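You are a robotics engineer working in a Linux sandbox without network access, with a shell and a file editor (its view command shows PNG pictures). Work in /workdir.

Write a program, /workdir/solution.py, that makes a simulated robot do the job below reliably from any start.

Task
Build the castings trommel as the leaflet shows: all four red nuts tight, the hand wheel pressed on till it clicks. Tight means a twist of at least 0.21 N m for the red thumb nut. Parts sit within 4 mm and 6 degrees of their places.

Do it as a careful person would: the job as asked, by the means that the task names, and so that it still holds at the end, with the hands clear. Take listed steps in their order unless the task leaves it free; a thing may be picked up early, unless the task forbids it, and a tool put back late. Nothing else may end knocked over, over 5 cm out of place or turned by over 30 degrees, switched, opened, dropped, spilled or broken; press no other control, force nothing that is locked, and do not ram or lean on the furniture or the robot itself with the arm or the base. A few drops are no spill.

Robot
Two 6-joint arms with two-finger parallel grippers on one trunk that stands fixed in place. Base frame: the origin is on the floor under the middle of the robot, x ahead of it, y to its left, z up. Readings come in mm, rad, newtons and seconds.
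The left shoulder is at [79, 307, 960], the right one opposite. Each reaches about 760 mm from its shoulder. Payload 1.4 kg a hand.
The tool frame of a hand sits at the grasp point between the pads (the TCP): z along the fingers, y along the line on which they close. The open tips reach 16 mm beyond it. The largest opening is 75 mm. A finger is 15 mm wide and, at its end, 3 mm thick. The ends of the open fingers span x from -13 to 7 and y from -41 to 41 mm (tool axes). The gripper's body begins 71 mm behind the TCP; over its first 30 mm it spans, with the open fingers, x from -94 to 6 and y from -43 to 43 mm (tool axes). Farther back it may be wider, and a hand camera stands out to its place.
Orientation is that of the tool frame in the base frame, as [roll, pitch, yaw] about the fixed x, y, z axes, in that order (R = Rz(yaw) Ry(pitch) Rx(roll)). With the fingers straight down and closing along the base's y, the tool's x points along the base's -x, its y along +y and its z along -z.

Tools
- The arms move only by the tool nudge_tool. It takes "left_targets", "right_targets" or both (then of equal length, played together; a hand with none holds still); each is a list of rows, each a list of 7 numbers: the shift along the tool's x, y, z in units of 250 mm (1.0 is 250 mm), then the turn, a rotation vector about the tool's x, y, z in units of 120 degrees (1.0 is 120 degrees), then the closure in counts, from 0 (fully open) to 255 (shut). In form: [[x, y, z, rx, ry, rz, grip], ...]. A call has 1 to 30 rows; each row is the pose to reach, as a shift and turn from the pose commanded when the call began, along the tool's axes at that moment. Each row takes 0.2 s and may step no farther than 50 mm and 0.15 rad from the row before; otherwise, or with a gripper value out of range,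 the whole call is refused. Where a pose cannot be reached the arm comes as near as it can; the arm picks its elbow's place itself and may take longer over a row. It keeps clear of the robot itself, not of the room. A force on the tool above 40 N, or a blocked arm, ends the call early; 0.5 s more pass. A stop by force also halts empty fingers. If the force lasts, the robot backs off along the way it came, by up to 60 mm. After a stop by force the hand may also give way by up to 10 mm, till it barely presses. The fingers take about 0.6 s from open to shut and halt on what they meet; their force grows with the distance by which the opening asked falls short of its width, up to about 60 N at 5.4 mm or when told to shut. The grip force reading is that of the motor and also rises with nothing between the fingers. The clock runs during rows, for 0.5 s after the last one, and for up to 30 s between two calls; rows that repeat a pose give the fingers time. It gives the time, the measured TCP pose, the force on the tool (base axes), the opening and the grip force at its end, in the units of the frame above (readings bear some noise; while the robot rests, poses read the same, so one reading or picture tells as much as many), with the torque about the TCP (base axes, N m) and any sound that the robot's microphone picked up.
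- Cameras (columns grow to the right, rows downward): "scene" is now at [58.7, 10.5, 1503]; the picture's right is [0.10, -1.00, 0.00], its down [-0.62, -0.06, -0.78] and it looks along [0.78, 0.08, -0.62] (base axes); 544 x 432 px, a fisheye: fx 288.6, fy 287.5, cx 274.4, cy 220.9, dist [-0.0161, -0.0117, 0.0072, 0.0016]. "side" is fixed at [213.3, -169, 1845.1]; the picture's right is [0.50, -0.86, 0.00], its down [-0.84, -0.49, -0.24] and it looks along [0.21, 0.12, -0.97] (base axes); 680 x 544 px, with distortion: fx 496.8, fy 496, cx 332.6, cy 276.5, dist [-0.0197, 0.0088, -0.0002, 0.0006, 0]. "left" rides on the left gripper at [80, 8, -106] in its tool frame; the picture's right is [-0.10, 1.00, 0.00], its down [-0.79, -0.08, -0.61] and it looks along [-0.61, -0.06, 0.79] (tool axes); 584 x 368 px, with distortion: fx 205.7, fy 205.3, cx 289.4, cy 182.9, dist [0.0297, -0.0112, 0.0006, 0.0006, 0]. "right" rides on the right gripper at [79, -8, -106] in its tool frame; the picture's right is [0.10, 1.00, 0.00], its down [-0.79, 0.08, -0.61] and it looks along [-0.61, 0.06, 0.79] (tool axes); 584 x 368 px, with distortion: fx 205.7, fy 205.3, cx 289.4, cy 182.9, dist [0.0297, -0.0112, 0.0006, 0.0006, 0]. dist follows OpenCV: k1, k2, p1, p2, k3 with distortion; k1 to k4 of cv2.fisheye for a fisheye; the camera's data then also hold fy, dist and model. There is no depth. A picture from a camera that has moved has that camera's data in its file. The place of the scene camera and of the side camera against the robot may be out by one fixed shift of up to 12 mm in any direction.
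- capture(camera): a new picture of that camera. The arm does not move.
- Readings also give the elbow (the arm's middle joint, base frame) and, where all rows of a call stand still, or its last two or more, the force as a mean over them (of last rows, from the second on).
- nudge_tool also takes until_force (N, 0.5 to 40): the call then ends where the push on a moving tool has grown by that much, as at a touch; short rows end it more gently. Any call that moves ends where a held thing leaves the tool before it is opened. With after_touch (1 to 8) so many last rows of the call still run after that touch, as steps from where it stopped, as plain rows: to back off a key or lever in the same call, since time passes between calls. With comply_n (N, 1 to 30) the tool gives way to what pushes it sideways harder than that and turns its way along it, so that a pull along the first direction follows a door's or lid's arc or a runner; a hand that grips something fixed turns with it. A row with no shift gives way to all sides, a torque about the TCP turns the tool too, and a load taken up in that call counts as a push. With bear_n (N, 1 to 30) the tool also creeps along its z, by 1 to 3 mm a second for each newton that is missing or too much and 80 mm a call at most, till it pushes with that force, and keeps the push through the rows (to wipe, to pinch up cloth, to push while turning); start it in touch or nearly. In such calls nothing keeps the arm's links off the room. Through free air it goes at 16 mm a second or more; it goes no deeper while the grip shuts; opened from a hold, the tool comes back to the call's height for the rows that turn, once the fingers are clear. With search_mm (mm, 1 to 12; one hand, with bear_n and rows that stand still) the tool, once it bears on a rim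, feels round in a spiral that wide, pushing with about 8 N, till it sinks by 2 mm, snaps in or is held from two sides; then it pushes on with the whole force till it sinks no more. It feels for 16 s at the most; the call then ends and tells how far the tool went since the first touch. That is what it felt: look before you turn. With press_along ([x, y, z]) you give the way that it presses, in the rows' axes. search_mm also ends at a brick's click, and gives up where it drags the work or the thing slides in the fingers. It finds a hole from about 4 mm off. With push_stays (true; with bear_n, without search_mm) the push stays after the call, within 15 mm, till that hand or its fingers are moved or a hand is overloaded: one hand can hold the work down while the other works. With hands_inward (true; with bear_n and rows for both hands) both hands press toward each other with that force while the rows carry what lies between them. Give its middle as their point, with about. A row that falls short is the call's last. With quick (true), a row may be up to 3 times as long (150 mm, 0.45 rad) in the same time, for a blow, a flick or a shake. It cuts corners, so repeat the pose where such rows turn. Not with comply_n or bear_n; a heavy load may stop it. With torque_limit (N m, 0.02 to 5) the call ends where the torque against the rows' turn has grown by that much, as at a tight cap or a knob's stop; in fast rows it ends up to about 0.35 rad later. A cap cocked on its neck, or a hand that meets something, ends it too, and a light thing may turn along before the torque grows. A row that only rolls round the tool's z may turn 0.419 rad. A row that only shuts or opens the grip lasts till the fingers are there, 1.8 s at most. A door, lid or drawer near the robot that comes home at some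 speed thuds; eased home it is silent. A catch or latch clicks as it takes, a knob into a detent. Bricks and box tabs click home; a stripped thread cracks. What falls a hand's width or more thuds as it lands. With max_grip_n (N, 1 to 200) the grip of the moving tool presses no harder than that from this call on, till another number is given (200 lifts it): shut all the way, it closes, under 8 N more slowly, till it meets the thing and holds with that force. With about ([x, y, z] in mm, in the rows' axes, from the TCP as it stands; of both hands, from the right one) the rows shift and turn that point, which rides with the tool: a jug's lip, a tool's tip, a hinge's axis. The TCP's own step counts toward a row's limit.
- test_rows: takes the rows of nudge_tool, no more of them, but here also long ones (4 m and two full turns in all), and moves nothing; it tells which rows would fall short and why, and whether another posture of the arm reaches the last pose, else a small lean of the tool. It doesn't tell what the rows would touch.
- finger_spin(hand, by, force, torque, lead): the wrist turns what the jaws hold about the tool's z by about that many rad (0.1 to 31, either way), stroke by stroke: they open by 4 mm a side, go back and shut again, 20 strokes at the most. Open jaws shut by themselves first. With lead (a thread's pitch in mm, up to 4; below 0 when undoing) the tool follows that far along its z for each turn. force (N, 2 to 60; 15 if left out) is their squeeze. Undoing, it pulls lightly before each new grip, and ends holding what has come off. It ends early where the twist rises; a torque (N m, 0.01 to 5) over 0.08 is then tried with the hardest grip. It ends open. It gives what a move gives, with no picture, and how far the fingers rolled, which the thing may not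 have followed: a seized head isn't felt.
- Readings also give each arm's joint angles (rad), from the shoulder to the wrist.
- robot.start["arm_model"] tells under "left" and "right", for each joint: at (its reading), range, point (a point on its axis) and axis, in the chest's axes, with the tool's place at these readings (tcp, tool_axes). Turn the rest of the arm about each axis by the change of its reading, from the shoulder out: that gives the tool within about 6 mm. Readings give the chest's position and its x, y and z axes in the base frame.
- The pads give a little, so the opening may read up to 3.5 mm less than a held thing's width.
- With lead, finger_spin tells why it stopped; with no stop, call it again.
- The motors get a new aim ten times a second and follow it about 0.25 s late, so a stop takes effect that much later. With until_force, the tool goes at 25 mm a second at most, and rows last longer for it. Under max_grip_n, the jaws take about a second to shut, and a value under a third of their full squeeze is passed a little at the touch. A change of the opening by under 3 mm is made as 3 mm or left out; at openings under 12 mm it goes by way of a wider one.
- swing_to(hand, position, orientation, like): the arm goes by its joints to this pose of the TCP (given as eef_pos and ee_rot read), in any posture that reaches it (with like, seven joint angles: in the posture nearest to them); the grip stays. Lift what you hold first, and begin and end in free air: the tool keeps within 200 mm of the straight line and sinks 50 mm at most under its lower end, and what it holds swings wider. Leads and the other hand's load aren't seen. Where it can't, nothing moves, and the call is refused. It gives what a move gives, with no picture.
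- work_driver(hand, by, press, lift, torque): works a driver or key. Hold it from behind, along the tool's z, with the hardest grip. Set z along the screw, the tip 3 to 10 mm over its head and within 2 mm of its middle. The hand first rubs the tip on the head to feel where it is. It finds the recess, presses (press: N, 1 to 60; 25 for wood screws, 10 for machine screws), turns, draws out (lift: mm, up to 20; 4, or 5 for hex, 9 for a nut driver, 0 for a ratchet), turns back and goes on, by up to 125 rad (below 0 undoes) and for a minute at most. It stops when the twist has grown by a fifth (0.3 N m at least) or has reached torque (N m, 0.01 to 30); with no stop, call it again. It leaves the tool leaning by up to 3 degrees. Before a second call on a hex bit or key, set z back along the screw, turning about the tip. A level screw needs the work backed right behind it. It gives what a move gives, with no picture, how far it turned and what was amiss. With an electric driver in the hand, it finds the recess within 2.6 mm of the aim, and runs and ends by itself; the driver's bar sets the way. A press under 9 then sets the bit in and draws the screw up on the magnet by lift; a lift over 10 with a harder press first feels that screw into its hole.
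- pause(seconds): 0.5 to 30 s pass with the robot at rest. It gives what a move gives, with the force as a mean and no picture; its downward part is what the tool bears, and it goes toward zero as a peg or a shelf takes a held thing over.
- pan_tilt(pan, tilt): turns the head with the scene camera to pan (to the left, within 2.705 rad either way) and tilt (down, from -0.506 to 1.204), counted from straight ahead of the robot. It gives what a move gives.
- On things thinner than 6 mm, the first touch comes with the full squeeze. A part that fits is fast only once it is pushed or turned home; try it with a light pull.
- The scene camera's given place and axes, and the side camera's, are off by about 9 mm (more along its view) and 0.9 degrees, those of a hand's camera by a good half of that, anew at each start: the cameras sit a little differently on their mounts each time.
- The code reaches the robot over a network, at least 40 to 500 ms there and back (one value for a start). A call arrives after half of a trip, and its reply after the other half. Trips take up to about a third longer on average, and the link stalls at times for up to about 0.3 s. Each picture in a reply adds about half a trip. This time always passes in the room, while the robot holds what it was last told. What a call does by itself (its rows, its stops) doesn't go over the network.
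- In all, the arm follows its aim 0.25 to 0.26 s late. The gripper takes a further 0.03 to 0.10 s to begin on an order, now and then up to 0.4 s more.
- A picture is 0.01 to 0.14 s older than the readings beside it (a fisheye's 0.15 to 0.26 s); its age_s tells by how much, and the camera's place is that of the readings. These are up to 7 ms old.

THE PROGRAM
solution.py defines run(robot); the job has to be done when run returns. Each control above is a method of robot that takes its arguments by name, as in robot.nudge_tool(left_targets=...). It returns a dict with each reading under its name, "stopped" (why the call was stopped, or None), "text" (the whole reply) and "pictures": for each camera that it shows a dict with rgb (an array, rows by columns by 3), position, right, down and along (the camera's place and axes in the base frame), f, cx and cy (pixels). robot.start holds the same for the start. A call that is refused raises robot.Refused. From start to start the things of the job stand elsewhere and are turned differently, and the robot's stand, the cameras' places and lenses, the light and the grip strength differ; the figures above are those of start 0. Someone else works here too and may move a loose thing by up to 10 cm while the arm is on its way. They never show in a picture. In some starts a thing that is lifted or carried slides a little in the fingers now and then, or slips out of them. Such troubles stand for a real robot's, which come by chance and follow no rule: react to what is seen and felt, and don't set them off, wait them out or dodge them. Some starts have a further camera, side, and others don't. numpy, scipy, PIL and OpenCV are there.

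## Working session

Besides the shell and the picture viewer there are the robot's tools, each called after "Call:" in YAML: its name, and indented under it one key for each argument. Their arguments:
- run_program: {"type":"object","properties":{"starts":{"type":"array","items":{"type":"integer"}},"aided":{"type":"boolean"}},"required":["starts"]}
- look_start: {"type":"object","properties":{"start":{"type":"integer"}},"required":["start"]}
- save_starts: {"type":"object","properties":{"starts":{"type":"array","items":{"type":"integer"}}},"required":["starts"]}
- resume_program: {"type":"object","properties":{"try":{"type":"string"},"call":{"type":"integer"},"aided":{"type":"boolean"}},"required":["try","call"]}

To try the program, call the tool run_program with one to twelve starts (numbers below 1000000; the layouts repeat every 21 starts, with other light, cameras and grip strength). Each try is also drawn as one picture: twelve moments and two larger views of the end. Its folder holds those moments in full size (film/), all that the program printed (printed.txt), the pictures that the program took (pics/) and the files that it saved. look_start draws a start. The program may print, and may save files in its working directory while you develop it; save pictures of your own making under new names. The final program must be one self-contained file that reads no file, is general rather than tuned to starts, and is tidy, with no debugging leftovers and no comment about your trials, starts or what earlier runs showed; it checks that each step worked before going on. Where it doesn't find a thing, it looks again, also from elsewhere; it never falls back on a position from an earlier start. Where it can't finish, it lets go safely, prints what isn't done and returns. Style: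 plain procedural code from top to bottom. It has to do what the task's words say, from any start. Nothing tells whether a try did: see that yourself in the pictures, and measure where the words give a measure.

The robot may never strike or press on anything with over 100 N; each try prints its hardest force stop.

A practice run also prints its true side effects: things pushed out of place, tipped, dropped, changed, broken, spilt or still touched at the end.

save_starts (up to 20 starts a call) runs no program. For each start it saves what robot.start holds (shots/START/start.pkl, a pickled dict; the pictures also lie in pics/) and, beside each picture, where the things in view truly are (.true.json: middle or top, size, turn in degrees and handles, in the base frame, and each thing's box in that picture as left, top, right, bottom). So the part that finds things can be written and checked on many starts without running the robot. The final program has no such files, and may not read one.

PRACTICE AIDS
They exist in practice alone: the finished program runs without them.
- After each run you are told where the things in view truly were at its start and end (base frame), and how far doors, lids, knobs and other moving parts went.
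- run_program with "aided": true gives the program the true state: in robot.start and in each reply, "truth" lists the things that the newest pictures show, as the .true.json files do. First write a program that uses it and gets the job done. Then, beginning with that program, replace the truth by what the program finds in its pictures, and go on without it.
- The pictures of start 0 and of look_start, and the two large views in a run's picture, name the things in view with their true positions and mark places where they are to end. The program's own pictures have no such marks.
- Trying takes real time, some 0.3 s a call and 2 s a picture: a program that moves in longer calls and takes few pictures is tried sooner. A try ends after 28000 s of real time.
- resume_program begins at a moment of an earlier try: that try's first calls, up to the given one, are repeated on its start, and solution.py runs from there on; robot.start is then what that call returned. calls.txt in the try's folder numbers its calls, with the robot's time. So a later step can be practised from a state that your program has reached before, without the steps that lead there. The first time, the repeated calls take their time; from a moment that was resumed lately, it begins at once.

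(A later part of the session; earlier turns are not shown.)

```bash
cd /workdir && cat src/f_find.py src/g_move.py
```

```text
# ---------------------------------------------------------------- finding a thing anywhere on the table

HUES = ('grey', 'wood', 'beech', 'yellow', 'orange', 'red', 'green', 'blue')
RANDOM = np.random.default_rng(0)
GROUND = dict(T=np.eye(4), hand=None)


def ground_under(points):
    height = np.full(np.shape(points)[:-1], TABLE)
    for thing in things_of(*LANDMARKS):
        if thing['found']:
            half, top = ((152, 92), 14) if thing['kind'] == 'bed' else ((142, 170), BOARD)
            height[(np.abs(apply(inv(thing['T']), points)[..., :2]) < half).all(-1)] = TABLE + top
    return height


def hue_of(chroma):
    misses = []
    for name in HUES:
        c = np.float32(PAINTS[name][1:])
        share = np.clip(chroma @ c / (c @ c), *((0.8, 1.3) if name in ('wood', 'beech') else (0.6, 2)))
        misses.append(norm(chroma - share[..., None] * c))
    return np.argmin(misses, 0).astype(np.uint8)


def blot(view, mask, things):
    for thing in things:
        points = apply(thing['T'], thing['shape']['corners'])
        if apply(inv(view['T']), points)[:, 2].min() > 5:
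            cv2.fillConvexPoly(mask, cv2.convexHull(pixels(view, points).clip(-3000, 3000).astype(np.int32)), 0)
    return mask


def keep_view(view):
    """Keeps the view for later searches, with the hue of each pixel and the pixels that the hand leaves free."""
    camera, tone = view['camera'], tones(view['rgb'])
    view.update(T=camera['T'], slopes={}, from_bed=inv(the('bed')['T']) @ camera['T'])
    view['free'] = blot(view, np.ones(tone.shape[:2], np.uint8), [t for t in scene_of(camera) if t.get('mask')])
    view['free'][230:] *= not camera['hand']
    spots = np.mgrid[250:600:8, -450:600:8, TABLE + 5:TABLE + 6].reshape(3, -1).T
    uv = pixels(view, spots)
    u, v = uv[in_picture(view, uv)].astype(int).T
    chroma = tone[v, u, 1:][view['free'][v, u] > 0]
    chroma, white = np.r_[chroma, chroma - PAINTS['wood'][1:]], np.array([0.08, 0.13])
    for width in (0.06, 0.04, 0.02):
        weight = np.exp(-0.5 * (norm(chroma - white) / width) ** 2)
        white = (weight @ chroma + white) / (weight.sum() + 1)
    view['hue'] = hue_of(tone[..., 1:] - np.float32(white))
    WORLD['views'] = WORLD['views'][-8:] + [view]


def clues(view):
    """Maps of where the view is unexplained, dark or rich in edges, and of the edges' directions at three blurs."""
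    tone = cv2.GaussianBlur(tones(view['rgb']), (0, 0), 0.7)
    du, dv = cv2.Sobel(tone, -1, 1, 0), cv2.Sobel(tone, -1, 0, 1)
    grain = np.stack([(du * du - dv * dv).sum(-1), 2 * (du * dv).sum(-1)], -1) / ((du * du + dv * dv).sum(-1)[..., None] + 0.55 ** 2)
    lines = np.zeros_like(grain)
    for thing in things_of('table', *LANDMARKS):
        if thing['found']:
            edge = outline(view, thing, [thing], 3000)
            for uv, (a, b) in zip(edge['uv'], edge['normal']):
                ends = np.rint([uv + (4 * b, -4 * a), uv - (4 * b, -4 * a)]).astype(int).tolist()
                cv2.line(lines, *ends, (a * a - b * b, 2 * a * b), 6)
    grain *= 1 - 0.95 * np.clip((unit(grain) * lines).sum(-1, keepdims=True), 0, 1) ** 2
    free = cv2.erode(blot(view, view['free'].copy(), [t for t in known() if t['kind'] == 'leaflet']), np.ones((9, 9), np.uint8))
    free = blot(view, free, [t for t in known() if t['kind'] not in LANDMARKS + ('table',)])
    free = cv2.erode(free, np.ones((3, 3), np.uint8), borderValue=0).astype(np.float32)
    around = cv2.GaussianBlur(tone[..., 0] * free, (0, 0), 25) / (cv2.GaussianBlur(free, (0, 0), 25) + 1e-6)
    grains = [cv2.GaussianBlur(grain * free[..., None], (0, 0), blur) for blur in (1.8, 1.2, 0.6)]
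    return dict(view=view, free=free, dark=np.clip((around - tone[..., 0]) * 2, 0, 1),
                grains=[1.3 * g / (norm(g)[..., None] + 0.6) for g in grains],
                busy=np.clip(7 * cv2.GaussianBlur(norm(grain) ** 2 * free, (0, 0), 2.5 if view['fisheye'] else 4), 0, 1))


def likeness(clue, paint):
    hue, hues = hue_of(np.float32(paint[1:])), clue['view']['hue']
    like = (hues == hue).astype(np.float32)
    if paint[0] < -1:
        like = np.maximum(0.4 * like * clue['busy'], clue['dark'] * (hues <= 1))
    elif hue == 0:
        like = like * np.sqrt(clue['busy']) * (1 - clue['dark']) if paint[0] > 0 else (like + np.float32(0.8) * (hues == 1)) * clue['busy']
    return cv2.GaussianBlur(like, (0, 0), 1.2)


def pattern(shape, rest):
    """The thing as it rests on the ground about its middle, with edge and face points that mostly show from above."""
    rng = np.random.default_rng(0)
    T = at(*-apply(rest, shape['centre'])[:2], -apply(rest, shape['points'])[:, 2].min()) @ rest
    thing, shown, spots = dict(shape=shape, T=T), np.zeros(len(shape['points'])), []
    points = apply(T, shape['points'])
    for eye in apply(rz(np.arange(6) * PI / 3 + 0.3), (500, 0, 800)):
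        to_eye = apply(inv(T), eye) - shape['points']
        on = np.flatnonzero(shape['sharp'] | ((to_eye * shape['n1']).sum(1) * (to_eye * shape['n2']).sum(1) < 0))
        shown[on] += cast([thing], eye, unit(points[on] - eye))[0] > norm(points[on] - eye) - 0.8
        rays = unit(centre_of(thing) + rng.uniform(-1, 1, (300, 3)) * shape['radius'] - eye)
        depth, owner, paint = cast([thing], eye, rays)
        spots.append(np.c_[eye + depth[:, None] * rays, paint][owner == 0])
    some, spots = rng.choice(len(points), 90, replace=False, p=shown ** 2 / (shown ** 2).sum()), rng.permutation(np.concatenate(spots))[:45]
    paints, which = np.unique(spots[:, 3:], axis=0, return_inverse=True)
    return dict(T=T, foot=rng.permutation(points[points[:, 2] < 1.5])[:30], points=points[some], ahead=apply(T, shape['points'] + shape['along'])[some], spots=spots[:, :3], paints=paints,
                which=which.ravel())


def rested(tries, foot):
    """The poses of a thing with this foot at each x, y and yaw: level, or leaning on the edge of a board."""
    T = at(*tries[:, :2].T, TABLE) @ rz(tries[:, 2])
    T[:, 2, 3] = ground_under(T[:, :3, 3])
    for board in things_of('left_board', 'right_board'):
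        if board['found'] and norm(foot).max() < 140:
            middle, points = apply(inv(board['T']), T[:, :3, 3]), apply(inv(board['T']) @ T, foot)
            axis = (np.abs(middle[:, :2]) - (142, 170)).argmax(1)
            out = np.eye(3)[axis] * np.sign(middle)
            far = (points * out[:, None]).sum(-1).max(1)
            leans = (T[:, 2, 3] == TABLE) & (np.abs(points[..., :2]) < (141, 169)).all(-1).any(1)
            slope = leans * BOARD / np.maximum(far - np.where(axis, 170, 142), 20)
            T[:, :3, :3] = Rotation.from_rotvec(np.cross(Z, out @ board['T'][:3, :3].T) * slope[:, None]).as_matrix() @ T[:, :3, :3]
            T[:, 2, 3] += slope * (far - (middle * out).sum(1))
    return T


def rate(poses, form, maps, level, edges, spots):
    """How well the colours and edges in all the views bear out each pose."""
    sums = np.zeros((4, len(poses)))
    for clue, likes in maps:
        view = clue['view']
        size = view['focal'][0] / norm(poses[:, :3, 3] - view['T'][:3, 3])
        seen = np.flatnonzero(in_picture(view, pixels(view, poses[:, :3, 3]), -10) & (view['fisheye'] | (size > 0.33)))
        for k in np.array_split(seen, len(seen) // 1000 + 1)[:len(seen)]:
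            uv, weight = pixels(view, apply(poses[k], form['spots'][:spots])), np.minimum(size[k], 1)
            free = sample(clue['free'], uv)
            like = sum(sample(image, uv) * (form['which'][:spots] == n) for n, image in enumerate(likes))
            sums[:2, k] += weight * [(like * free).mean(1), free.mean(1)]
            if edges:
                uv = pixels(view, apply(poses[k], form['points'][:edges]))
                a, b = np.moveaxis(pixels(view, apply(poses[k], form['ahead'][:edges])) - uv, -1, 0)
                grain, free = sample(clue['grains'][level], uv), sample(clue['free'], uv)
                agree = (grain[..., 0] * (b * b - a * a) - grain[..., 1] * 2 * a * b) / (a * a + b * b + 1e-3)
                sums[2:, k] += weight * [(agree * free).mean(1), free.mean(1)]
    return sums[0] / (sums[1] + 0.1) * (sums[2] / (sums[3] + 0.1) + 0.1)


def candidates(kind, rest, all_clues, near, within, count=4):
    """The likeliest poses of such a thing, within some x, y and yaw of a place, with their rates."""
    form = pattern(SHAPES[kind], rest)
    maps, size = [(clue, [likeness(clue, paint) for paint in form['paints']]) for clue in all_clues], SHAPES[kind]['radius']
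    tries = near + RANDOM.uniform(-1, 1, (int(within[0] * within[1] / 12) + 300, 3)) * within
    many = min(5000 if kind in ('stand', 'hopper', 'white_pan') else 2000, 3 * len(tries))
    for number, spots, jitter in ((3 * many, 12, 1.5), (many, 24, 4 / size)):
        colour = rate(rested(tries, form['foot'][:1]), form, maps, 0, 0, spots) ** 4 + 1e-12
        tries = tries[RANDOM.choice(len(tries), number, p=colour / colour.sum())]
        tries += RANDOM.normal(size=(number, 3)) * [4, 4, jitter * within[2] / PI]
    for level, keep, width in ((0, many // 100 + 10, 1), (0, 16, 0.6), (1, 9, 0.4), (2, 6, 0.2), (2, count, 0)):
        poses = rested(tries, form['foot'])
        score, best = rate(poses, form, maps, level, *((45, 20) if width == 1 else (90, 45))), []
        for _ in range(keep):
            best.append((score.max(), score.argmax()))
            apart = wrap(tries - tries[score.argmax()], np.array([1e5, 1e5, PERIODS.get(kind, 2 * PI)]))
            score[norm(apart * [1, 1, 0.6 * size]) < 8 + size / 8] -= 1
        tries = tries[[k for _, k in best]]
        tries = np.r_[tries, (tries + RANDOM.normal(size=(35, keep, 3)) * [4, 4, 7 / size] * (1 + size / 150) * width).reshape(-1, 3)]
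    return [(score, poses[k] @ form['T']) for score, k in best]


def examine(shape, T, C, views):
    """Refines a pose in the three views that show it best. Returns the pose, its covariance and how well it fits."""
    def worth(view):
        uv = pixels(view, apply(T, shape['points'][::7]))
        return (sample(view['free'], uv[None])[0] * in_picture(view, uv)).mean() * view['focal'][0] / norm(view['T'][:3, 3] - T[:3, 3])
    scores = []
    for view in sorted(views, key=worth)[:-4:-1]:
        thing = dict(shape=shape, T=T)
        fit = match(view, [thing], known() + [thing], centre_of(thing), C + spread(1, 1, 1, 0.5, 0.5, 0.5), count=2, most=200)
        gain = C @ inv(np.eye(6) + fit['info'] @ (C + spread(1, 1, 1, 1, 1, 1)))
        T, C = twist(gain @ fit['pull'], fit['centre']) @ T, C - gain @ fit['info'] @ C
        scores.append((fit['score'], worth(view) + 1e-6))
    return T, (C + C.T) / 2, np.average([s for s, _ in scores], weights=[w for _, w in scores])


def level_out(thing):
    """A thing that stands about upright on one level stands exactly so."""
    T, points = thing['T'], thing['shape']['points']
    foot = apply(T, points[points[:, 2] < 0.1])
    heights = ground_under(np.concatenate([foot + 4 * way for way in (X, -X, Y, -Y)]))
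    if np.ptp(heights) == 0 and T[2, 2] > np.cos(6 * DEG + 2 / thing['shape']['radius']) and abs(T[2, 3] - heights[0]) < 4:
        info = np.diag([0.3, 0.3 * DEG, 0.3 * DEG] ** np.full(3, -2.0))
        learn(sway(thing, T[:3, 3])[2:5], info, info @ np.r_[heights[0] - T[2, 3], np.cross(T[:3, 2], Z)[:2]], np.zeros((3, 3)))


def overlaps(thing, T):
    others = [other for other in obstacles(thing)[:-1] if other['shape']['radius'] < 150]
    return thing['shape']['radius'] < 150 and (gaps(apply(T, skin_of(thing)), 0.0, others) < -0.5).mean() > 0.08


def find(thing, all_clues, near, within, least=0.16):
    """Searches the views for the thing, upright first and then lying. Tells whether it was found."""
    kind, shape, views = thing['kind'], thing['shape'], [clue['view'] for clue in all_clues]
    thing['found'], best = False, (least, None, None)
    thing['results'] = []
    C = spread(2.5, 2.5, 2, 4, 4, 4) if shape['radius'] < 150 else spread(4, 4, 0.1, 0.05, 0.05, 2)
    for rest in [np.eye(4)] + OTHER_RESTS.get(kind, []) + [np.eye(4)]:
        found = candidates(kind, rest, all_clues, near, within)
        for score, T in found:
            if score > 0.65 * found[0][0] and score > 2.5 * best[0] ** 2 and best[0] < 0.3 and not overlaps(thing, T):
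                T, left, fit = examine(shape, T, C, views)
                best = max(best, (np.sqrt(score) * fit, T, left), key=lambda r: r[0])
                thing['results'].append((np.sqrt(score) * fit, score, fit))
        if best[0] > 0.21:
            break
    for view in views:
        view['slopes'] = {}
    if best[1] is not None:
        suppose(thing, best[1], best[2] + C / 4, GROUND)
        if kind not in LANDMARKS + ('leaflet', 'roller'):
            level_out(thing)
        for clue in all_clues:
            blot(clue['view'], clue['free'], [thing] * (kind not in LANDMARKS))
    return thing['found']


def find_table(view):
    """The table's front edge is the strongest step from dark to bright along the rows ahead of the robot."""
    spots = np.mgrid[140:400:2, -400:500:20, TABLE:TABLE + 1][..., 0].transpose(1, 2, 0)
    rows = tones(sample(view['rgb'], pixels(view, spots)))[..., 0]
    suppose(the('table'), at(spots[2 + np.median(rows[4:] - rows[:-4], 1).argmax(), 0, 0], 0, TABLE), spread(25, 0.1, 0.1, 0.01, 0.01, 3), GROUND)


def find_landmarks(view):
    """Finds the table, the bed, the two boards and the leaflet in the head's view."""
    keep_view(view)
    find_table(view)
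    measure(view, things_of('table'), 0.05, rough=8)
    front = the('table')['T'][0, 3]
    seen = [clues(view)]
    if not find(the('bed'), seen, (front + 250, 50, 0), (200, 400, PI), 0.1):
        return False
    y = the('bed')['T'][1, 3]
    find(the('left_board'), seen, (front + 200, y + 350, -PI / 2), (100, 200, 0.2), 0.07)
    find(the('right_board'), seen, (front + 200, y - 350, -PI / 2), (100, 200, 0.2), 0.07)
    find(the('leaflet'), seen, (front + 420, y, 0), (120, 300, 0.3), 0.07)
    return all(thing['found'] for thing in things_of(*LANDMARKS))


# ---------------------------------------------------------------- keeping clear

FINGER_BALLS = np.array([(x, r, z, r) for z, x0, r, n in ((14.5, -8, 1.5, 3), (9, -12, 1.8, 4), (3, -16, 2.2, 4), (-4, -21, 2.6, 4),
                                                         (-12, -28, 3.3, 5), (-21, -37, 4.7, 5), (-32, -50, 7, 5), (-44, -70, 10, 5))
                         for x in np.linspace(x0 + r, 7.5 - r, n)] + [(x, 12, -60, 14) for x in np.linspace(-86, -4, 5)])
HAND_BALLS = np.array([(x, y, -80, 19) for x in np.linspace(-84, -9, 4) for y in (-28, 0, 28)]
                      + [(-44, 0, -120, 35), (-44, 0, -165, 35), (15, 0, -117, 14), (38, 0, -117, 14), (60, 0, -117, 15), (87, 0, -116, 23)])
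LINK_BALLS = [(4, (-65, 0, 0), 40), (3, (-45, 0, 35), 40), (3, (0, 0, 0), 48), (2, (-60, 0, 180), 38), (2, (-60, 0, 110), 38),
              (2, (-20, 0, 20), 65), (1, (0, 0, 170), 42), (1, (0, 0, 90), 42), (1, (0, 0, 0), 62)]
RADII = np.r_[FINGER_BALLS[:, 3], FINGER_BALLS[:, 3], HAND_BALLS[:, 3], [r for _, _, r in LINK_BALLS]]
ROOM = dict(T=np.eye(4), shape=make_shape([('grey', box(-120, 130, -380, 380, 860, 898)), ('grey', box(-90, 70, -70, 70, 0, 1500)),
                                           ('grey', box(0, 1200, 800, 900, 0, 1500)), ('grey', box(0, 1200, -900, -720, 0, 1500))], 500))


def gaps(points, radii, things, far=40.0):
    """For each ball its distance from the nearest of the things, up to far."""
    flat, r = points.reshape(-1, 3).astype(np.float32), np.broadcast_to(radii, points.shape[:-1]).ravel()
    gap, low, high = np.full(len(flat), far), flat.min(0, initial=1e4), flat.max(0, initial=-1e4)
    for thing in things:
        shape, centre = thing['shape'], centre_of(thing)
        if norm(np.clip(centre, low, high) - centre) < shape['radius'] + far + 65:
            local = apply(inv(thing['T']).astype(np.float32), flat)
            x, y, z = (np.abs(local - np.float32(shape['centre'])) - np.float32(shape['half'])).T
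            near = np.flatnonzero(np.maximum(np.maximum(x, y), z) - r < gap)
            for k in np.array_split(near, len(near) // 4000 + 1)[:len(near)]:
                d = np.maximum.reduceat(local[k] @ np.float32(shape['planes'][:, :3].T) - np.float32(shape['walls']), shape['first'], 1)
                gap[k] = np.minimum(gap[k], np.maximum(d[:, 0::2], -d[:, 1::2]).min(1) - r[k])
    return gap.reshape(points.shape[:-1])


def balls_of(hand, q, opening):
    """The centres of balls that fill the fingers, the hand and the arm, for each row of joint angles."""
    base, tool = frame_errors(hand)
    frames = links(hand, q + joint_errors(q) @ hand['errors'][6:16])
    T, finger = base @ frames[-1] @ tool, FINGER_BALLS[:, :3] + np.multiply.outer(opening, Y)[..., None, :] / 2
    arm = np.stack([apply(base @ frames[k], p) for k, p, _ in LINK_BALLS], 1)
    return np.concatenate([apply(T, finger), apply(T, finger * [1, -1, 1]), apply(T, HAND_BALLS[:, :3]), arm], 1)


def obstacles(*but):
    return [thing for thing in known() if not thing['hand'] and not any(thing is other for other in but)] + [ROOM]


def skin_of(thing):
    points = thing['shape']['points']
    return points[::len(points) // 150 + 1]


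def clearance(hand, q, opening, things, carried=None, alone=False):
    """For each row of joint angles, how far the arm and what it carries stay from things, itself and the other arm."""
    balls = balls_of(hand, q, opening)
    gap, big = gaps(balls[:, :-3], RADII[:-3], things).min(1), np.r_[1, 41, np.flatnonzero(RADII > 9)]
    pairs = [(big[:-9], balls[:, -3:], RADII[-3:])]
    if not alone:
        other = other_hand(hand)
        pairs.append((big, balls_of(other, other['q'][None], other['width'])[:, big], RADII[big]))
    for mine, theirs, radii in pairs:
        gap = np.minimum(gap, (norm(balls[:, mine, None] - theirs[:, None]) - RADII[mine, None] - radii).min((1, 2)))
    if carried:
        skin = apply(true_pose(hand, q) @ carried['local'], skin_of(carried))
        gap = np.minimum(gap, gaps(skin, 0.0, things).min(1))
        gap = np.minimum(gap, (norm(skin[:, ::5, None] - balls[:, None, -6:]) - RADII[-6:]).min((1, 2)))
    return gap


def other_hand(hand):
    return WORLD['hands'][hand is WORLD['hands'][0]]


def joint_room(q):
    """How far the joints are from their limits, and the elbow from being straight."""
    return np.minimum(np.minimum(q - LOWEST, HIGHEST - q).min(-1), 0.5 * (q[..., 2] - ELBOW_BEND - 0.25))


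# ---------------------------------------------------------------- moving

SHUT = 0.0
PARKED = np.array([0.35, -0.3, 1.5, 1.2, 0, 0])
BACKLASH = np.array([5, 9, 9, 8, 5, 5]) / 1000
STIFFNESS = np.array([80, 80, 80, 10, 10, 10]) * 1000.0


def call(name, **arguments):
    reply = getattr(WORLD['robot'], name)(**arguments)
    if 't' in reply:
        note_readings(reply)
    return reply


def play(moves, **options):
    """Plays (hand, poses, openings) together, one row for each pose. Tells whether all the rows ran."""
    count = max(len(poses) for _, poses, _ in moves)
    for first in range(0, count, 30):
        targets = {}
        for hand, poses, openings in moves:
            k = np.arange(first, min(first + 30, count)).clip(0, len(poses) - 1)
            steps, openings = inv(hand['aim']) @ np.asarray(poses)[k], np.broadcast_to(openings, len(poses))[k]
            turns = Rotation.from_matrix(steps[:, :3, :3]).as_rotvec() / (120 * DEG)
            targets[hand['name'] + '_targets'] = np.c_[steps[:, :3, 3] / 250, turns, np.clip(255 - 3.4 * openings, 0, 255)].tolist()
            hand.update(aim=poses[k[-1]], opening=openings[-1])
        reply = call('nudge_tool', **targets, **options)
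        if reply['stopped'] or 'out of reach' in reply['text']:
            for hand, _, _ in moves:
                hand['aim'] = plain_pose(hand, hand['q'])
            return False
    return True


def rows_to(start, poses, stride=45.0):
    """The poses, with more put between them where they lie over a stride apart."""
    rows = []
    for A, B in zip([start] + list(poses), poses):
        d = twist_of(B @ inv(A), A[:3, 3])
        count = int(max(norm(d[:3]) / stride, norm(d[3:]) / 0.14)) + 1
        rows += [between(A, B, (k + 1) / count) for k in range(count)]
    return rows


def follow(hand, q, opening=None, stride=45.0, **options):
    rows = rows_to(hand['aim'], plain_pose(hand, np.clip(q, LOWEST + [0, 0, 0.3, 0, 0, 0], HIGHEST)), stride)
    done = play([(hand, rows, hand['opening'] if opening is None else opening)], **options)
    if hand['holds'] and hand['opening'] == SHUT and hand['width'] < 0.5 * hand['grip'] - 1:
        lose(hand)
    return done


def lose(hand):
    thing = hand['holds']
    suppose(thing, thing['T'], spread(20, 20, 20, 20, 20, 20), hand)
    thing['found'], hand['holds'] = False, None
    raise RuntimeError('the ' + thing['kind'] + ' slipped out of the fingers')


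def set_fingers(hand, opening, **options):
    play([(hand, [hand['aim']] * 2, opening)], **options)


def spaced(hand, corners, stride, eased=False):
    """Joint angles along a broken line, about a stride apart for the hand."""
    dense = np.concatenate([np.linspace(a, b, 12) for a, b in zip(corners, corners[1:])])
    poses = plain_pose(hand, dense)
    turns = norm(np.diff(poses[:, :3, :3], axis=0).reshape(-1, 9)) / 2 ** 0.5
    way = np.r_[0, np.cumsum(np.maximum(norm(np.diff(poses[:, :3, 3], axis=0)), 320 * turns) + 1e-6)]
    steps = np.ones(int(way[-1] / stride) + 1)
    marks = np.cumsum(np.r_[0.35, 0.7, steps[2:], 0.65, 0.3, 0.1] if eased else np.r_[0, steps])
    return np.stack([np.interp(marks / marks[-1] * way[-1], way, column) for column in dense.T], 1)


def route(hand, goal, opening):
    """A clear broken line of joint angles to the goal: straight, or lifted and drawn in at either end."""
    lift, draw, things = np.array([0, -1, 0, 1, 0, 0]), np.array([0, -0.5, 1, -0.5, 0, 0]), obstacles()
    ends = np.array([hand['q'], goal])
    heights = true_pose(hand, ends)[:, 2, 3]
    detours = [np.zeros((2, 6))] + [np.outer(np.maximum(top - heights, 25) / 430, lift) + back * draw
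                                    for back in (0, 0.5) for top in (0, 860, 920, 980, 1050, 1130)]
    detours += [np.outer(RANDOM.uniform(0, 0.8, 2), lift) + np.outer(RANDOM.uniform(-0.3, 1, 2), draw) + RANDOM.normal(size=(2, 6)) * 0.15
                for _ in range(40)]
    best = (-14, None)
    for detour in detours:
        corners = np.r_[ends[:1], np.clip(ends + detour, LOWEST + [0.02, 0.02, 0.5, 0.02, 0.02, 0.02], HIGHEST - 0.02), ends[1:]]
        q = spaced(hand, corners, 16)
        gap, count = clearance(hand, q, opening, things, hand['holds']), np.arange(len(q))
        due = np.minimum(np.minimum(gap[0] + 3 * count, gap[-1] + 3 * count[::-1]) - 1, 24)
        best = max(best, ((gap - due).min(), corners), key=lambda option: option[0])
        if best[0] > -1:
            break
    if best[1] is None:
        raise RuntimeError('no clear way for the ' + hand['name'] + ' arm')
    return best[1]


def travel(hand, goal, opening=None):
    """Takes the arm to these joint angles along a clear way."""
    opening = hand['opening'] if opening is None else opening
    for _ in range(3):
        corners = route(hand, goal, max(opening, hand['width'] * bool(hand['holds'])))
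        if follow(hand, np.r_[spaced(hand, corners, 42, eased=True), [goal]], opening):
            return
    raise RuntimeError('the ' + hand['name'] + ' arm was stopped on its way')


def park(hand):
    goal = PARKED * [hand['side'], 1, 1, 1, 1, 1]
    if np.abs(hand['q'] - goal).max() > 0.1:
        travel(hand, goal)


def shifted(T, by):
    return at(*np.moveaxis(by, -1, 0)) @ T


def approach(hand, T, back, stride=9.0, free=True):
    """Brings the tool in a straight line from T + back to T, each joint coming from one side so that its lag is known."""
    count = int(norm(back) / stride) + 2
    left = np.r_[1, np.linspace(1, 0, count + 1)[:-1], 0.5 / count, 0.15 / count, 0]
    q = joints_for(hand, shifted(T, np.outer(left, back)))
    lag = BACKLASH * np.sign(q[-1] - q[-4] + 1e-9)
    done = follow(hand, q + np.outer(np.minimum(np.arange(len(q)).clip(1) * 1.1 - 2.6, 1), lag), stride=20)
    aim = plain_pose(hand, hand['q'] + lag)
    if done and free:
        hand['aim'] = aim
    return done


def glide(hand, T, stride=10.0, opening=None):
    """Moves the tool in a straight line from where it is to T."""
    q = joints_for(hand, np.array([hand['T']] + rows_to(hand['T'], [between(hand['T'], T, 0.06), T], stride)))
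    return follow(hand, q[1:] + np.clip(4 * np.diff(q, axis=0), -BACKLASH, BACKLASH), opening)


def miss_of(T, goal):
    return twist_of(goal @ inv(T), T[:3, 3])
```

```bash
cd /workdir && cat src/h_plan.py src/i_look.py src/j_act.py src/k_job.py
```

```text
# ---------------------------------------------------------------- choosing grasps

DOWN = ry(PI)
TILTS = np.arange(-30, 61, 10)


def pinches(frames, width, depth, tilts=TILTS, flips=(0, PI), gap=7.0, cost=0.0, most=16.0, aside=0.0):
    """Grasps that close along each frame's y and come along its z, tilted about y, with the tips at most depth beyond it."""
    return [dict(G=F @ rz(flip) @ ry(-a) @ at(aside, 0, reach - 16), width=width, gap=min(gap, (75 - width) / 2),
                 cost=cost + 0.5 * (a - 0.25) ** 2)
            for F in frames for flip in flips for a in np.multiply(tilts, DEG)
            for reach in [np.clip((depth - 7.5 * abs(np.sin(a)) - aside * np.sin(a)) / max(np.cos(a), 0.1), 2, most)]]


def pan_grasps(half):
    return (pinches([at(0, y, 27) @ DOWN for y in (-25, 0, 25)], 2 * half, 9, flips=[0])
            + pinches([at(half - 0.9, y, 27) @ DOWN for y in (-20, 0, 20)], 1.8, 9, cost=0.3)
            + pinches([at(x, 54.1, 27) @ rz(PI / 2) @ DOWN for x in (-8, 0, 8)], 1.8, 9, cost=0.3))


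GRASPS = dict(
    stand=pinches([at(0, 42, 34) @ rz(PI / 2) @ DOWN], 30, 13)
    + pinches([at(x, 42, 42) @ DOWN for x in (-8, 8)], 22, 14, np.arange(-40, 71, 10), cost=1.5, most=12),
    nut=pinches([at(0, 0, 11.5) @ rz(PI / 2) @ DOWN], 27.6, 7, flips=[0], gap=6),
    roller=pinches([ry(PI / 2)], 36, 17.5, flips=[0], gap=6, aside=5.5, most=17),
    post=pinches([at(0, 0, 82) @ DOWN], 18, 20, np.arange(-20, 91, 10), flips=[0], most=12, aside=3),
    black_pan=pan_grasps(30), orange_pan=pan_grasps(30), white_pan=pan_grasps(20.5),
    brush=pinches([at(x, 9, 13) @ DOWN for x in (-3, 0, 3)], 22, 6.5),
    drum=pinches([at(51, 0, 90) @ ry(-PI / 2) @ rz(PI / 2)], 10, 3.5, np.arange(-20, 21, 10), gap=9),
    hopper=pinches([at(-8, 0, 112) @ DOWN], 56, 30, np.arange(-90, 91, 15), most=12, gap=9)
    + pinches([at(0, 0, 91) @ rz(a) @ at(24) @ DOWN for a in (PI / 2, -PI / 2)], 60, 30, np.arange(-135, 136, 15), most=12, cost=1.5)
    + pinches([at(-4, 0, z) @ rz(a) @ DOWN for a in (0, PI / 2) for z in (20, 45)], 18, 30, np.arange(-150, 151, 15), most=8, cost=2),
    wheel=pinches([at(0, 0, 20) @ DOWN], 54.4, 12, np.arange(-30, 56, 5), flips=[0], gap=8, most=12))


def spins(count):
    return rz(np.arange(count) * 2 * PI / count)


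ALIKE = dict(stand=spins(2), nut=spins(6), roller=np.r_[spins(36), spins(36) @ rx(PI)], post=spins(24), drum=spins(36), wheel=spins(24),
             black_pan=spins(2), orange_pan=spins(2), white_pan=spins(2), brush=spins(1), hopper=spins(1))


def way_back(tools, length=45.0):
    """The way by which open fingers leave a grasp: up and back, square to the line on which they close."""
    way, closing = Z - tools[..., :3, 2], tools[..., :3, 1]
    return length * unit(way - (way * closing).sum(-1, keepdims=True) * closing)


def strain(hand, tools):
    """A cost for each tool pose that grows near the joints' limits, and is endless beyond them."""
    room = joint_room(joints_for(hand, tools))
    return np.where(room > 0.04, 40 * np.maximum(0.3 - room, 0) ** 2, np.inf)


def tool_costs(hand, tools, openings, lift, things, limit=400):
    """A cost for each tool pose from its reach and its room, there, on the way back and when lifted."""
    shape, tools = tools.shape[:-2], tools.reshape(-1, 4, 4)
    openings, back = np.broadcast_to(openings, shape).ravel(), way_back(tools)
    stations = np.array([shifted(tools, by + 0 * back) for by in (0, 0.3 * back, back, 0.5 * lift, lift)])
    costs = strain(hand, stations[::2]).max(0)
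    costs[np.argsort(costs)[limit:]] = np.inf
    for k, station in enumerate(stations):
        alive = np.flatnonzero(costs < np.inf)
        if len(alive):
            gap = clearance(hand, joints_for(hand, station[alive]), openings[alive], things[:len(things) - (k > 2)], alone=True)
            costs[alive] += np.where(gap > 0.3, 0.06 * np.maximum((5, 6, 12, 6, 8)[k] - gap, 0) ** 2 / (1 + k), np.inf)
    return costs.reshape(shape)


def opening_for(grasp, slant):
    return min(grasp['width'] + 2 * grasp['gap'] + 20 * abs(slant), 75)


def pick_costs(hand, thing, T, grasps, slant=0.0):
    """Costs and tool poses for taking the thing at T: rows for its like turns, columns for the grasps."""
    tools = T @ ALIKE[thing['kind']][:, None] @ np.array([g['G'] for g in grasps]) @ at(z=9) @ rx(slant) @ at(z=-9)
    openings = [opening_for(g, slant) for g in grasps]
    costs = tool_costs(hand, tools, openings, 35 * Z, obstacles(thing) + [dict(shape=thing['shape'], T=T)])
    return costs + [g['cost'] for g in grasps] + 12 * abs(slant), tools


def place_costs(hand, thing, goals, lift, grasps):
    """Costs for setting the thing down from goal + lift: rows for the goals, which look alike, columns for the grasps."""
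    tools = goals[:, None] @ np.array([g['G'] for g in grasps])
    return tool_costs(hand, tools, [g['width'] + 4 for g in grasps], lift, obstacles(thing) + [ROOM])


def best_picks(hand, thing, slants):
    """For each grasp the cost and the tool pose of its best way to take the thing where it is."""
    options = [pick_costs(hand, thing, thing['T'], GRASPS[thing['kind']], slant) for slant in slants]
    costs, tools = (np.concatenate(part) for part in zip(*options))
    return costs.min(0), tools[costs.argmin(0), np.arange(costs.shape[1])]


def free_spots(thing, count):
    """Poses in which the thing could stand free on level ground: upright, or lying as it does now."""
    skin, front = skin_of(thing), the('table')['T'][0, 3]
    rests = [np.eye(4)] if thing['T'][2, 2] > 0.9 else [np.eye(4), pose(thing['T'])]
    rests = np.array([at(*-apply(R, thing['shape']['centre'])[:2], -apply(R, thing['shape']['points'])[:, 2].min()) @ R for R in rests])
    x, y, yaw = RANDOM.uniform((front + 20, -450, -PI), (600, 550, PI), (count, 3)).T
    spots = at(x, y, ground_under(np.c_[x, y, 0 * x + TABLE])) @ rz(yaw) @ rests[np.arange(count) % len(rests)]
    points = apply(spots, skin[::3])
    level = np.ptp(ground_under(points + 5 * unit(points - points.mean(1, keepdims=True))), axis=1) == 0
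    level &= points[..., 0].min(1) > front + 10
    spots, points = spots[level], points[level]
    points[..., 2] = np.maximum(points[..., 2], ground_under(points) + 9)
    on_bed = (np.abs(apply(inv(the('bed')['T']), points)[..., :2]) < (160, 100)).all(-1).any(1)
    return spots[(gaps(points, 0.0, obstacles(thing)).min(1) > 8) & ~on_bed]


def stopover(thing, picks, places):
    """The best (cost, hand, grasp number, spot) for setting the thing down where a hand can take it on to its place."""
    kind, spots = thing['kind'], free_spots(thing, 1500)[:300]
    grasps, turns = GRASPS[kind], ALIKE[kind][::max(len(ALIKE[kind]) // 12, 1)]
    legs = [[(hand, k, costs[k]) for hand, costs in zip(WORLD['hands'], leg) for k in [np.argsort(costs)[:min(14, (costs < np.inf).sum())]]
             if len(k)] for leg in (picks, places)]
    if not (legs[0] and legs[1] and len(spots)):
        return np.inf, None, None, None
    rough = sum(np.min([(strain(hand, spots[:, None, None] @ turns[:, None] @ np.array([grasps[i]['G'] for i in k])) + costs).min((1, 2))
                        for hand, k, costs in leg], 0) for leg in legs)
    best = (np.inf, None, None, None)
    for n in np.argsort(rough)[:25]:
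        if rough[n] < best[0] - 0.5:
            first, second = (min(((pick_costs(hand, thing, spots[n], [grasps[i] for i in k])[0].min(0) + costs, hand, k)
                                  for hand, k, costs in leg), key=lambda option: option[0].min()) for leg in legs)
            option = (first[0].min() + second[0].min(), first[1], first[2][first[0].argmin()], spots[n])
            best = min(best, option, key=lambda option: option[0])
    return best


def plan_transfer(thing, goals, lift):
    """Which hand takes the thing and how, and where it first sets it down if no grasp serves at both ends."""
    grasps, hands = GRASPS[thing['kind']], WORLD['hands']
    places = np.array([place_costs(hand, thing, goals, lift, grasps).min(0) for hand in hands])
    for slants in ([0], [0, 0.2, -0.2, 0.4, -0.4]):
        picks, tools = (np.array(part) for part in zip(*[best_picks(hand, thing, slants) for hand in hands]))
        h, k = np.unravel_index((picks + places).argmin(), picks.shape)
        best = (picks[h, k] + places[h, k], hands[h], k, None)
        if best[0] < 4:
            break
    if best[0] > 6:
        cost, *rest = stopover(thing, picks, places)
        best = min(best, (cost + 4, *rest), key=lambda option: option[0])
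    cost, hand, k, spot = best
    if cost == np.inf:
        raise RuntimeError('no grasp takes the ' + thing['kind'] + ' to its place')
    tool, like = inv(thing['T']) @ tools[int(hand is hands[1]), k], ALIKE[thing['kind']] @ grasps[k]['G']
    G = like[(like[:, :3, :3] * tool[:3, :3]).sum((1, 2)).argmax()]
    return dict(grasps[k], hand=hand, tool=tool, G=G, opening=opening_for(grasps[k], angle(G[:3, 1], tool[:3, 1])), spot=spot, total=cost, number=k)


# ---------------------------------------------------------------- looking

KIT = ['drum', 'orange_pan', 'black_pan', 'wheel', 'brush'] + ['roller'] * 4 + ['nut'] * 4 + ['post'] * 2 + ['white_pan', 'hopper', 'stand', 'stand']
NUDGED = spread(2, 2, 1, 2, 2, 3)


def look(camera):
    """Takes a picture and learns from the fingers and the landmarks in it how the camera sits. Returns the view."""
    picture, hand = call('capture', camera=camera['name'])['pictures'][camera['name']], camera['hand']
    view = dict(make_view(picture, camera['name']), camera=camera, T=camera['T'])
    if hand and not hand['holds'] and hand['width'] > 30 and hand['looks'] < 7:
        measure(view, hand['parts'][:2], 0.5, rough=3)
        hand['looks'] += 1
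    marks = [thing for thing in things_of(*LANDMARKS) if in_picture(view, pixels(view, apply(thing['T'], skin_of(thing)))).mean() > 0.15]
    if marks and min(np.trace(doubt(thing, camera)[:3, :3]) for thing in marks) > 4 ** 2:
        measure(view, marks, 0.25, rough=8)
    for thing in marks:
        if not hand or norm(centre_of(thing) - camera['T'][:3, 3]) < 560:
            measure(view, [thing], 0.3, rough=1.5 if thing['kind'] == 'bed' else 3)
    return view


def look_from_above(hand, bearing, reach, tilt=0.0, roll=0.0):
    q = plain_joints(hand, at(*hand['shoulder']) @ rz(bearing) @ at(reach, 0, 45) @ ry(PI - tilt) @ rz(roll))
    travel(hand, np.clip(q, LOWEST + 0.05, HIGHEST - 0.05), 75.0)
    keep_view(look(hand['camera']))


def survey(hand):
    """Looks at the bed and at the hand's own side of the table from several places."""
    side, to_bed = hand['side'], the('bed')['T'][:3, 3] - hand['shoulder']
    park(other_hand(hand))
    for place in ((np.arctan2(to_bed[1], to_bed[0]), 350), (0, 450, 0.26, 0.5 * side), (0.55 * side, 380, 0.1, -0.4 * side), (0.15 * side, 250)):
        look_from_above(hand, *place)


def fresh_clues():
    for view in WORLD['views']:
        view['T'] = the('bed')['T'] @ view['from_bed'] if view['camera']['hand'] else view['camera']['T']
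    return [clues(view) for view in WORLD['views']]


def find_in_holder(thing):
    """Looks for a roller in the cradles, or a post on the pegs."""
    holders = dict(roller=[the('left_board')['T'] @ at(*p, 29) @ ry(PI / 2) for p in CRADLES],
                   post=[the('right_board')['T'] @ at(*p, BOARD) for p in POST_PEGS])
    for T in holders.get(thing['kind'], []):
        if all(norm(other['T'][:3, 3] - T[:3, 3]) > 15 for other in known()):
            T, C, fit = examine(thing['shape'], T, spread(2, 2, 1, 2, 2, 2), WORLD['views'])
            if fit > 0.28:
                suppose(thing, T, C + spread(1, 1, 1, 1, 1, 1), the('bed'))
                return True
    return False


def take_stock():
    """Finds the bed and all the parts."""
    for hand in WORLD['hands']:
        hand.update(aim=plain_pose(hand, hand['q']), looks=0)
        follow(hand, spaced(hand, [hand['q'], np.r_[hand['q'][0], PARKED[1:]], PARKED * [hand['side'], 1, 1, 1, 1, 1]], 40))
    call('pan_tilt', pan=0.1, tilt=1.05)
    call('pause', seconds=0.5)
    view = make_view(call('capture', camera='scene')['pictures']['scene'], 'scene')
    WORLD['head'] = view['camera'] = add_camera('scene', view['given'], spread(7, 7, 10, 0.6, 0.6, 0.6))
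    if not find_landmarks(view):
        raise RuntimeError('the bed and the two boards were not found')
    for thing in things_of(*LANDMARKS):
        measure(view, [thing], 0.25, rough=2)
    for hand in WORLD['hands'][::-1]:
        survey(hand)
    all_clues, front = fresh_clues(), the('table')['T'][0, 3]
    for thing in WORLD['things']:
        if not (thing['found'] or find_in_holder(thing)):
            board = the('left_board' if thing['kind'] in ('drum', 'hopper', 'stand', 'roller') else 'right_board')
            find(thing, all_clues, (front + 250, board['T'][1, 3], 0), (250, 300, PI))


def find_again(thing):
    """Searches new pictures for a thing that is not where it was."""
    thing['found'], WORLD['views'], front = False, [], the('table')['T'][0, 3]
    for hand in WORLD['hands']:
        park(hand)
    keep_view(look(WORLD['head']))
    areas = [(np.r_[thing['T'][:2, 3], 0], (130, 130, PI))] * thing['T'][:2, 3].any().item() + [((front + 260, 50, 0), (260, 680, PI))]
    for hand in [None] + sorted(WORLD['hands'], key=lambda hand: -hand['side'] * thing['T'][1, 3]):
        if hand:
            survey(hand)
        all_clues = fresh_clues()
        if find_in_holder(thing) or any(find(thing, all_clues, *area) for area in areas):
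            return
    raise RuntimeError('the ' + thing['kind'] + ' was not found')


# ---------------------------------------------------------------- taking and setting

def fit_of(thing, goal):
    """How far the thing is from the nearest like turn of the goal: a shift and a turn."""
    goals = goal @ (spins(72) if thing['kind'] in ROUND else ALIKE[thing['kind']])
    goals = np.r_[goals, goals @ rx(PI)] if thing['kind'] == 'roller' else goals
    nearest = goals[(goals[:, :3, :3] * thing['T'][:3, :3]).sum((1, 2)).argmax()]
    return twist_of(thing['T'] @ inv(nearest), nearest[:3, 3])


ROUND = ('nut', 'roller', 'post', 'drum', 'wheel')


def take_hold(thing, hand, G):
    """The fingers have shut on the thing, which squares it to their pads."""
    off = twist_of(inv(hand['T']) @ thing['T'] @ G, 9 * Z) * [1, 0, 1, 0, 1, 0]
    suppose(thing, hand['T'] @ twist(off, 9 * Z) @ inv(G), in_fingers(thing, hand, 1.2, 1.5), hand, hand)
    hand.update(holds=thing, grip=hand['width'])


def in_fingers(thing, hand, slide, turn):
    """The covariance of a held thing that may slide and turn between the pads."""
    A = recentre(apply(hand['T'], 9 * Z), centre_of(thing))
    return A @ turned(spread(slide, 0.3 * slide, slide, 0.6 * turn, turn, 0.6 * turn), hand['T']) @ A.T


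def let_go(hand, by=5.0):
    thing = hand['holds']
    set_fingers(hand, min(hand['width'] + by + 1, 75))
    hand['holds'] = None
    suppose(thing, thing['T'], spread(1, 1, 1, 1.5, 1.5, 1.5), thing)


def back_off(hand):
    glide(hand, shifted(hand['T'], way_back(hand['T'])))


def pick_up(thing, plan):
    hand, opening = plan['hand'], plan['opening']
    park(other_hand(hand))
    tool = thing['T'] @ plan['tool']
    travel(hand, joints_for(hand, shifted(tool, way_back(tool))), opening)
    if not measure(look(hand['camera']), [thing], 0.3, NUDGED)['good']:
        thing['found'] = False
        raise RuntimeError('the ' + thing['kind'] + ' is not where it was')
    level_out(thing)
    tool = thing['T'] @ plan['tool']
    approach(hand, shifted(tool, way_back(tool, 20)), way_back(tool, 20))
    approach(hand, tool, way_back(tool, 20), free=False)
    note('at grasp', miss=inv(tool)[:3, :3] @ (hand['T'] - tool)[:3, 3])
    set_fingers(hand, SHUT)
    note('shut', width=hand['width'], due=plan['width'])
    if abs(hand['width'] + 1 - plan['width']) > 4:
        set_fingers(hand, opening)
        back_off(hand)
        raise RuntimeError('the fingers missed the ' + thing['kind'])
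    take_hold(thing, hand, plan['G'])
    glide(hand, shifted(hand['T'], 40 * Z), 8)


def watch(thing, bases, slide=0.5, turn=1.0):
    """Measures the held thing and what it goes onto in one picture."""
    hand = thing['hand']
    view = look(hand['camera'])
    for base in bases:
        if base['kind'] not in LANDMARKS:
            measure(view, [base], 0.3)
    for scale in (1, 5):
        if measure(view, [thing], 0.3, in_fingers(thing, hand, slide * scale, turn * scale))['good']:
            return True
    return False


def wiggle(hand, start, end, radius, count):
    """Goes from one tool pose to another in widening circles about the line between them."""
    axis = unit((end - start)[:3, 3])
    across, share = unit(np.cross(axis, hand['T'][:3, 3] - hand['shoulder'])), (np.arange(count) + 1) / count
    phase, size = RANDOM.uniform(0, 2 * PI) + np.arange(count) * PI / 3, np.linspace(*radius, count)
    circles = size[:, None] * (np.outer(np.cos(phase), across) + np.outer(np.sin(phase), np.cross(axis, across)))
    q = joints_for(hand, shifted(np.array([between(start, end, s) for s in share]), circles))
    return follow(hand, q + np.clip(3 * np.gradient(q, axis=0), -BACKLASH, BACKLASH))


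def set_down(thing, base, places, axis, entry, G):
    """Brings the held thing along the axis into one of its like places on the base; they first meet at the entry's height."""
    hand = thing['hand']
    lift = base['T'][:3, :3] @ axis * (entry + 22)
    costs = place_costs(hand, thing, base['T'] @ places, lift, [dict(G=g, width=hand['width']) for g in (inv(thing['local']), G)])
    place = places[np.minimum(costs, 1000).sum(1).argmin()]

    def tool_at(height):
        return base['T'] @ shifted(place, axis * height) @ inv(thing['local'])

    def offset():
        return (inv(base['T']) @ thing['T'] - place)[:3, 3]

    travel(hand, joints_for(hand, tool_at(entry + 22)))
    watch(thing, [base], 1.5, 4)
    approach(hand, tool_at(entry + 7), unit(lift) * 14)
    for attempt in range(6):
        watch(thing, [base])
        note('hover', off=offset())
        approach(hand, tool_at(entry - 6), unit(lift) * 16, 5, free=False)
        note('peck', off=offset() - axis * entry)
        if offset() @ axis > entry - 3:
            wiggle(hand, tool_at(entry - 4), tool_at(entry - 6), (0.5, 3 + attempt * 0.5), 18)
            note('wiggle', off=offset() - axis * entry)
        if offset() @ axis < entry - 3:
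            break
        approach(hand, tool_at(entry + 4), unit(lift) * 10)
    else:
        raise RuntimeError('the ' + thing['kind'] + ' does not go in')
    wiggle(hand, tool_at(entry - 6), tool_at(-3), (0.7, 0.7), int(entry / 6) + 4)
    note('down', off=offset())
    wiggle(hand, tool_at(-4), tool_at(-5), (1.5, 0.3), 9)
    note('seated', off=offset())
    watch(thing, [base], 1, 2)
    note('seen', off=offset())
    let_go(hand)
    back_off(hand)
    good = measure(look(hand['camera']), [thing], 0.3)['good']
    note('left', good=good, fit=fit_of(thing, base['T'] @ place) / [1, 1, 1, DEG, DEG, DEG])


def fetch(thing, base, place, axis, entry):
    """Takes the thing in a grasp with which it can go to its place. Returns the like places and the grasp."""
    places = place @ (spins(24) if thing['kind'] == 'nut' else ALIKE[thing['kind']])
    for _ in range(4):
        if not thing['found']:
            find_again(thing)
        plan = plan_transfer(thing, base['T'] @ places, base['T'][:3, :3] @ axis * (entry + 22))
        note('plan ' + thing['kind'], hand=plan['hand']['name'], cost=plan['total'], k=plan['number'], spot=plan['spot'] is not None)
        pick_up(thing, plan)
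        if plan['spot'] is None:
            return places, plan['G']
        set_down(thing, the('bed'), inv(the('bed')['T']) @ plan['spot'] @ ALIKE[thing['kind']], Z, 8, plan['G'])
    raise RuntimeError('the ' + thing['kind'] + ' could not be brought within reach')


def mount(thing, base, place, axis, entry):
    places, G = fetch(thing, base, place, axis, entry)
    set_down(thing, base, places, axis, entry, G)
    thing['place'] = place


# ---------------------------------------------------------------- the job

STEPS = ([('stand', at(*p, 13.8), 28) for p in STUDS] + [('nut', at(*p, 25.8), 16) for p in STUDS]
         + [('roller', at(x, y, 58.4) @ ry(PI / 2), 26) for x in (85, -85) for y in (42, -42)]
         + [('black_pan', at(-33.9, 0, 13.8), 5), ('orange_pan', at(33.9, 0, 13.8), 5), ('white_pan', at(126.2, 0, 13.8), 5)]
         + [('post', at(*p, 13.8), 126) for p in RODS] + [('brush', at(0, 67.2, 107.8), 32)] + [('nut', at(*p, 123.8), 16) for p in RODS]
         + [('drum', at(-90, 0, 115.5) @ ry(PI / 2), 7), ('wheel', at(102, 0, 115.5) @ ry(PI / 2), 12), ('hopper', at(-124.8, 0, 13.8), 24)])
```

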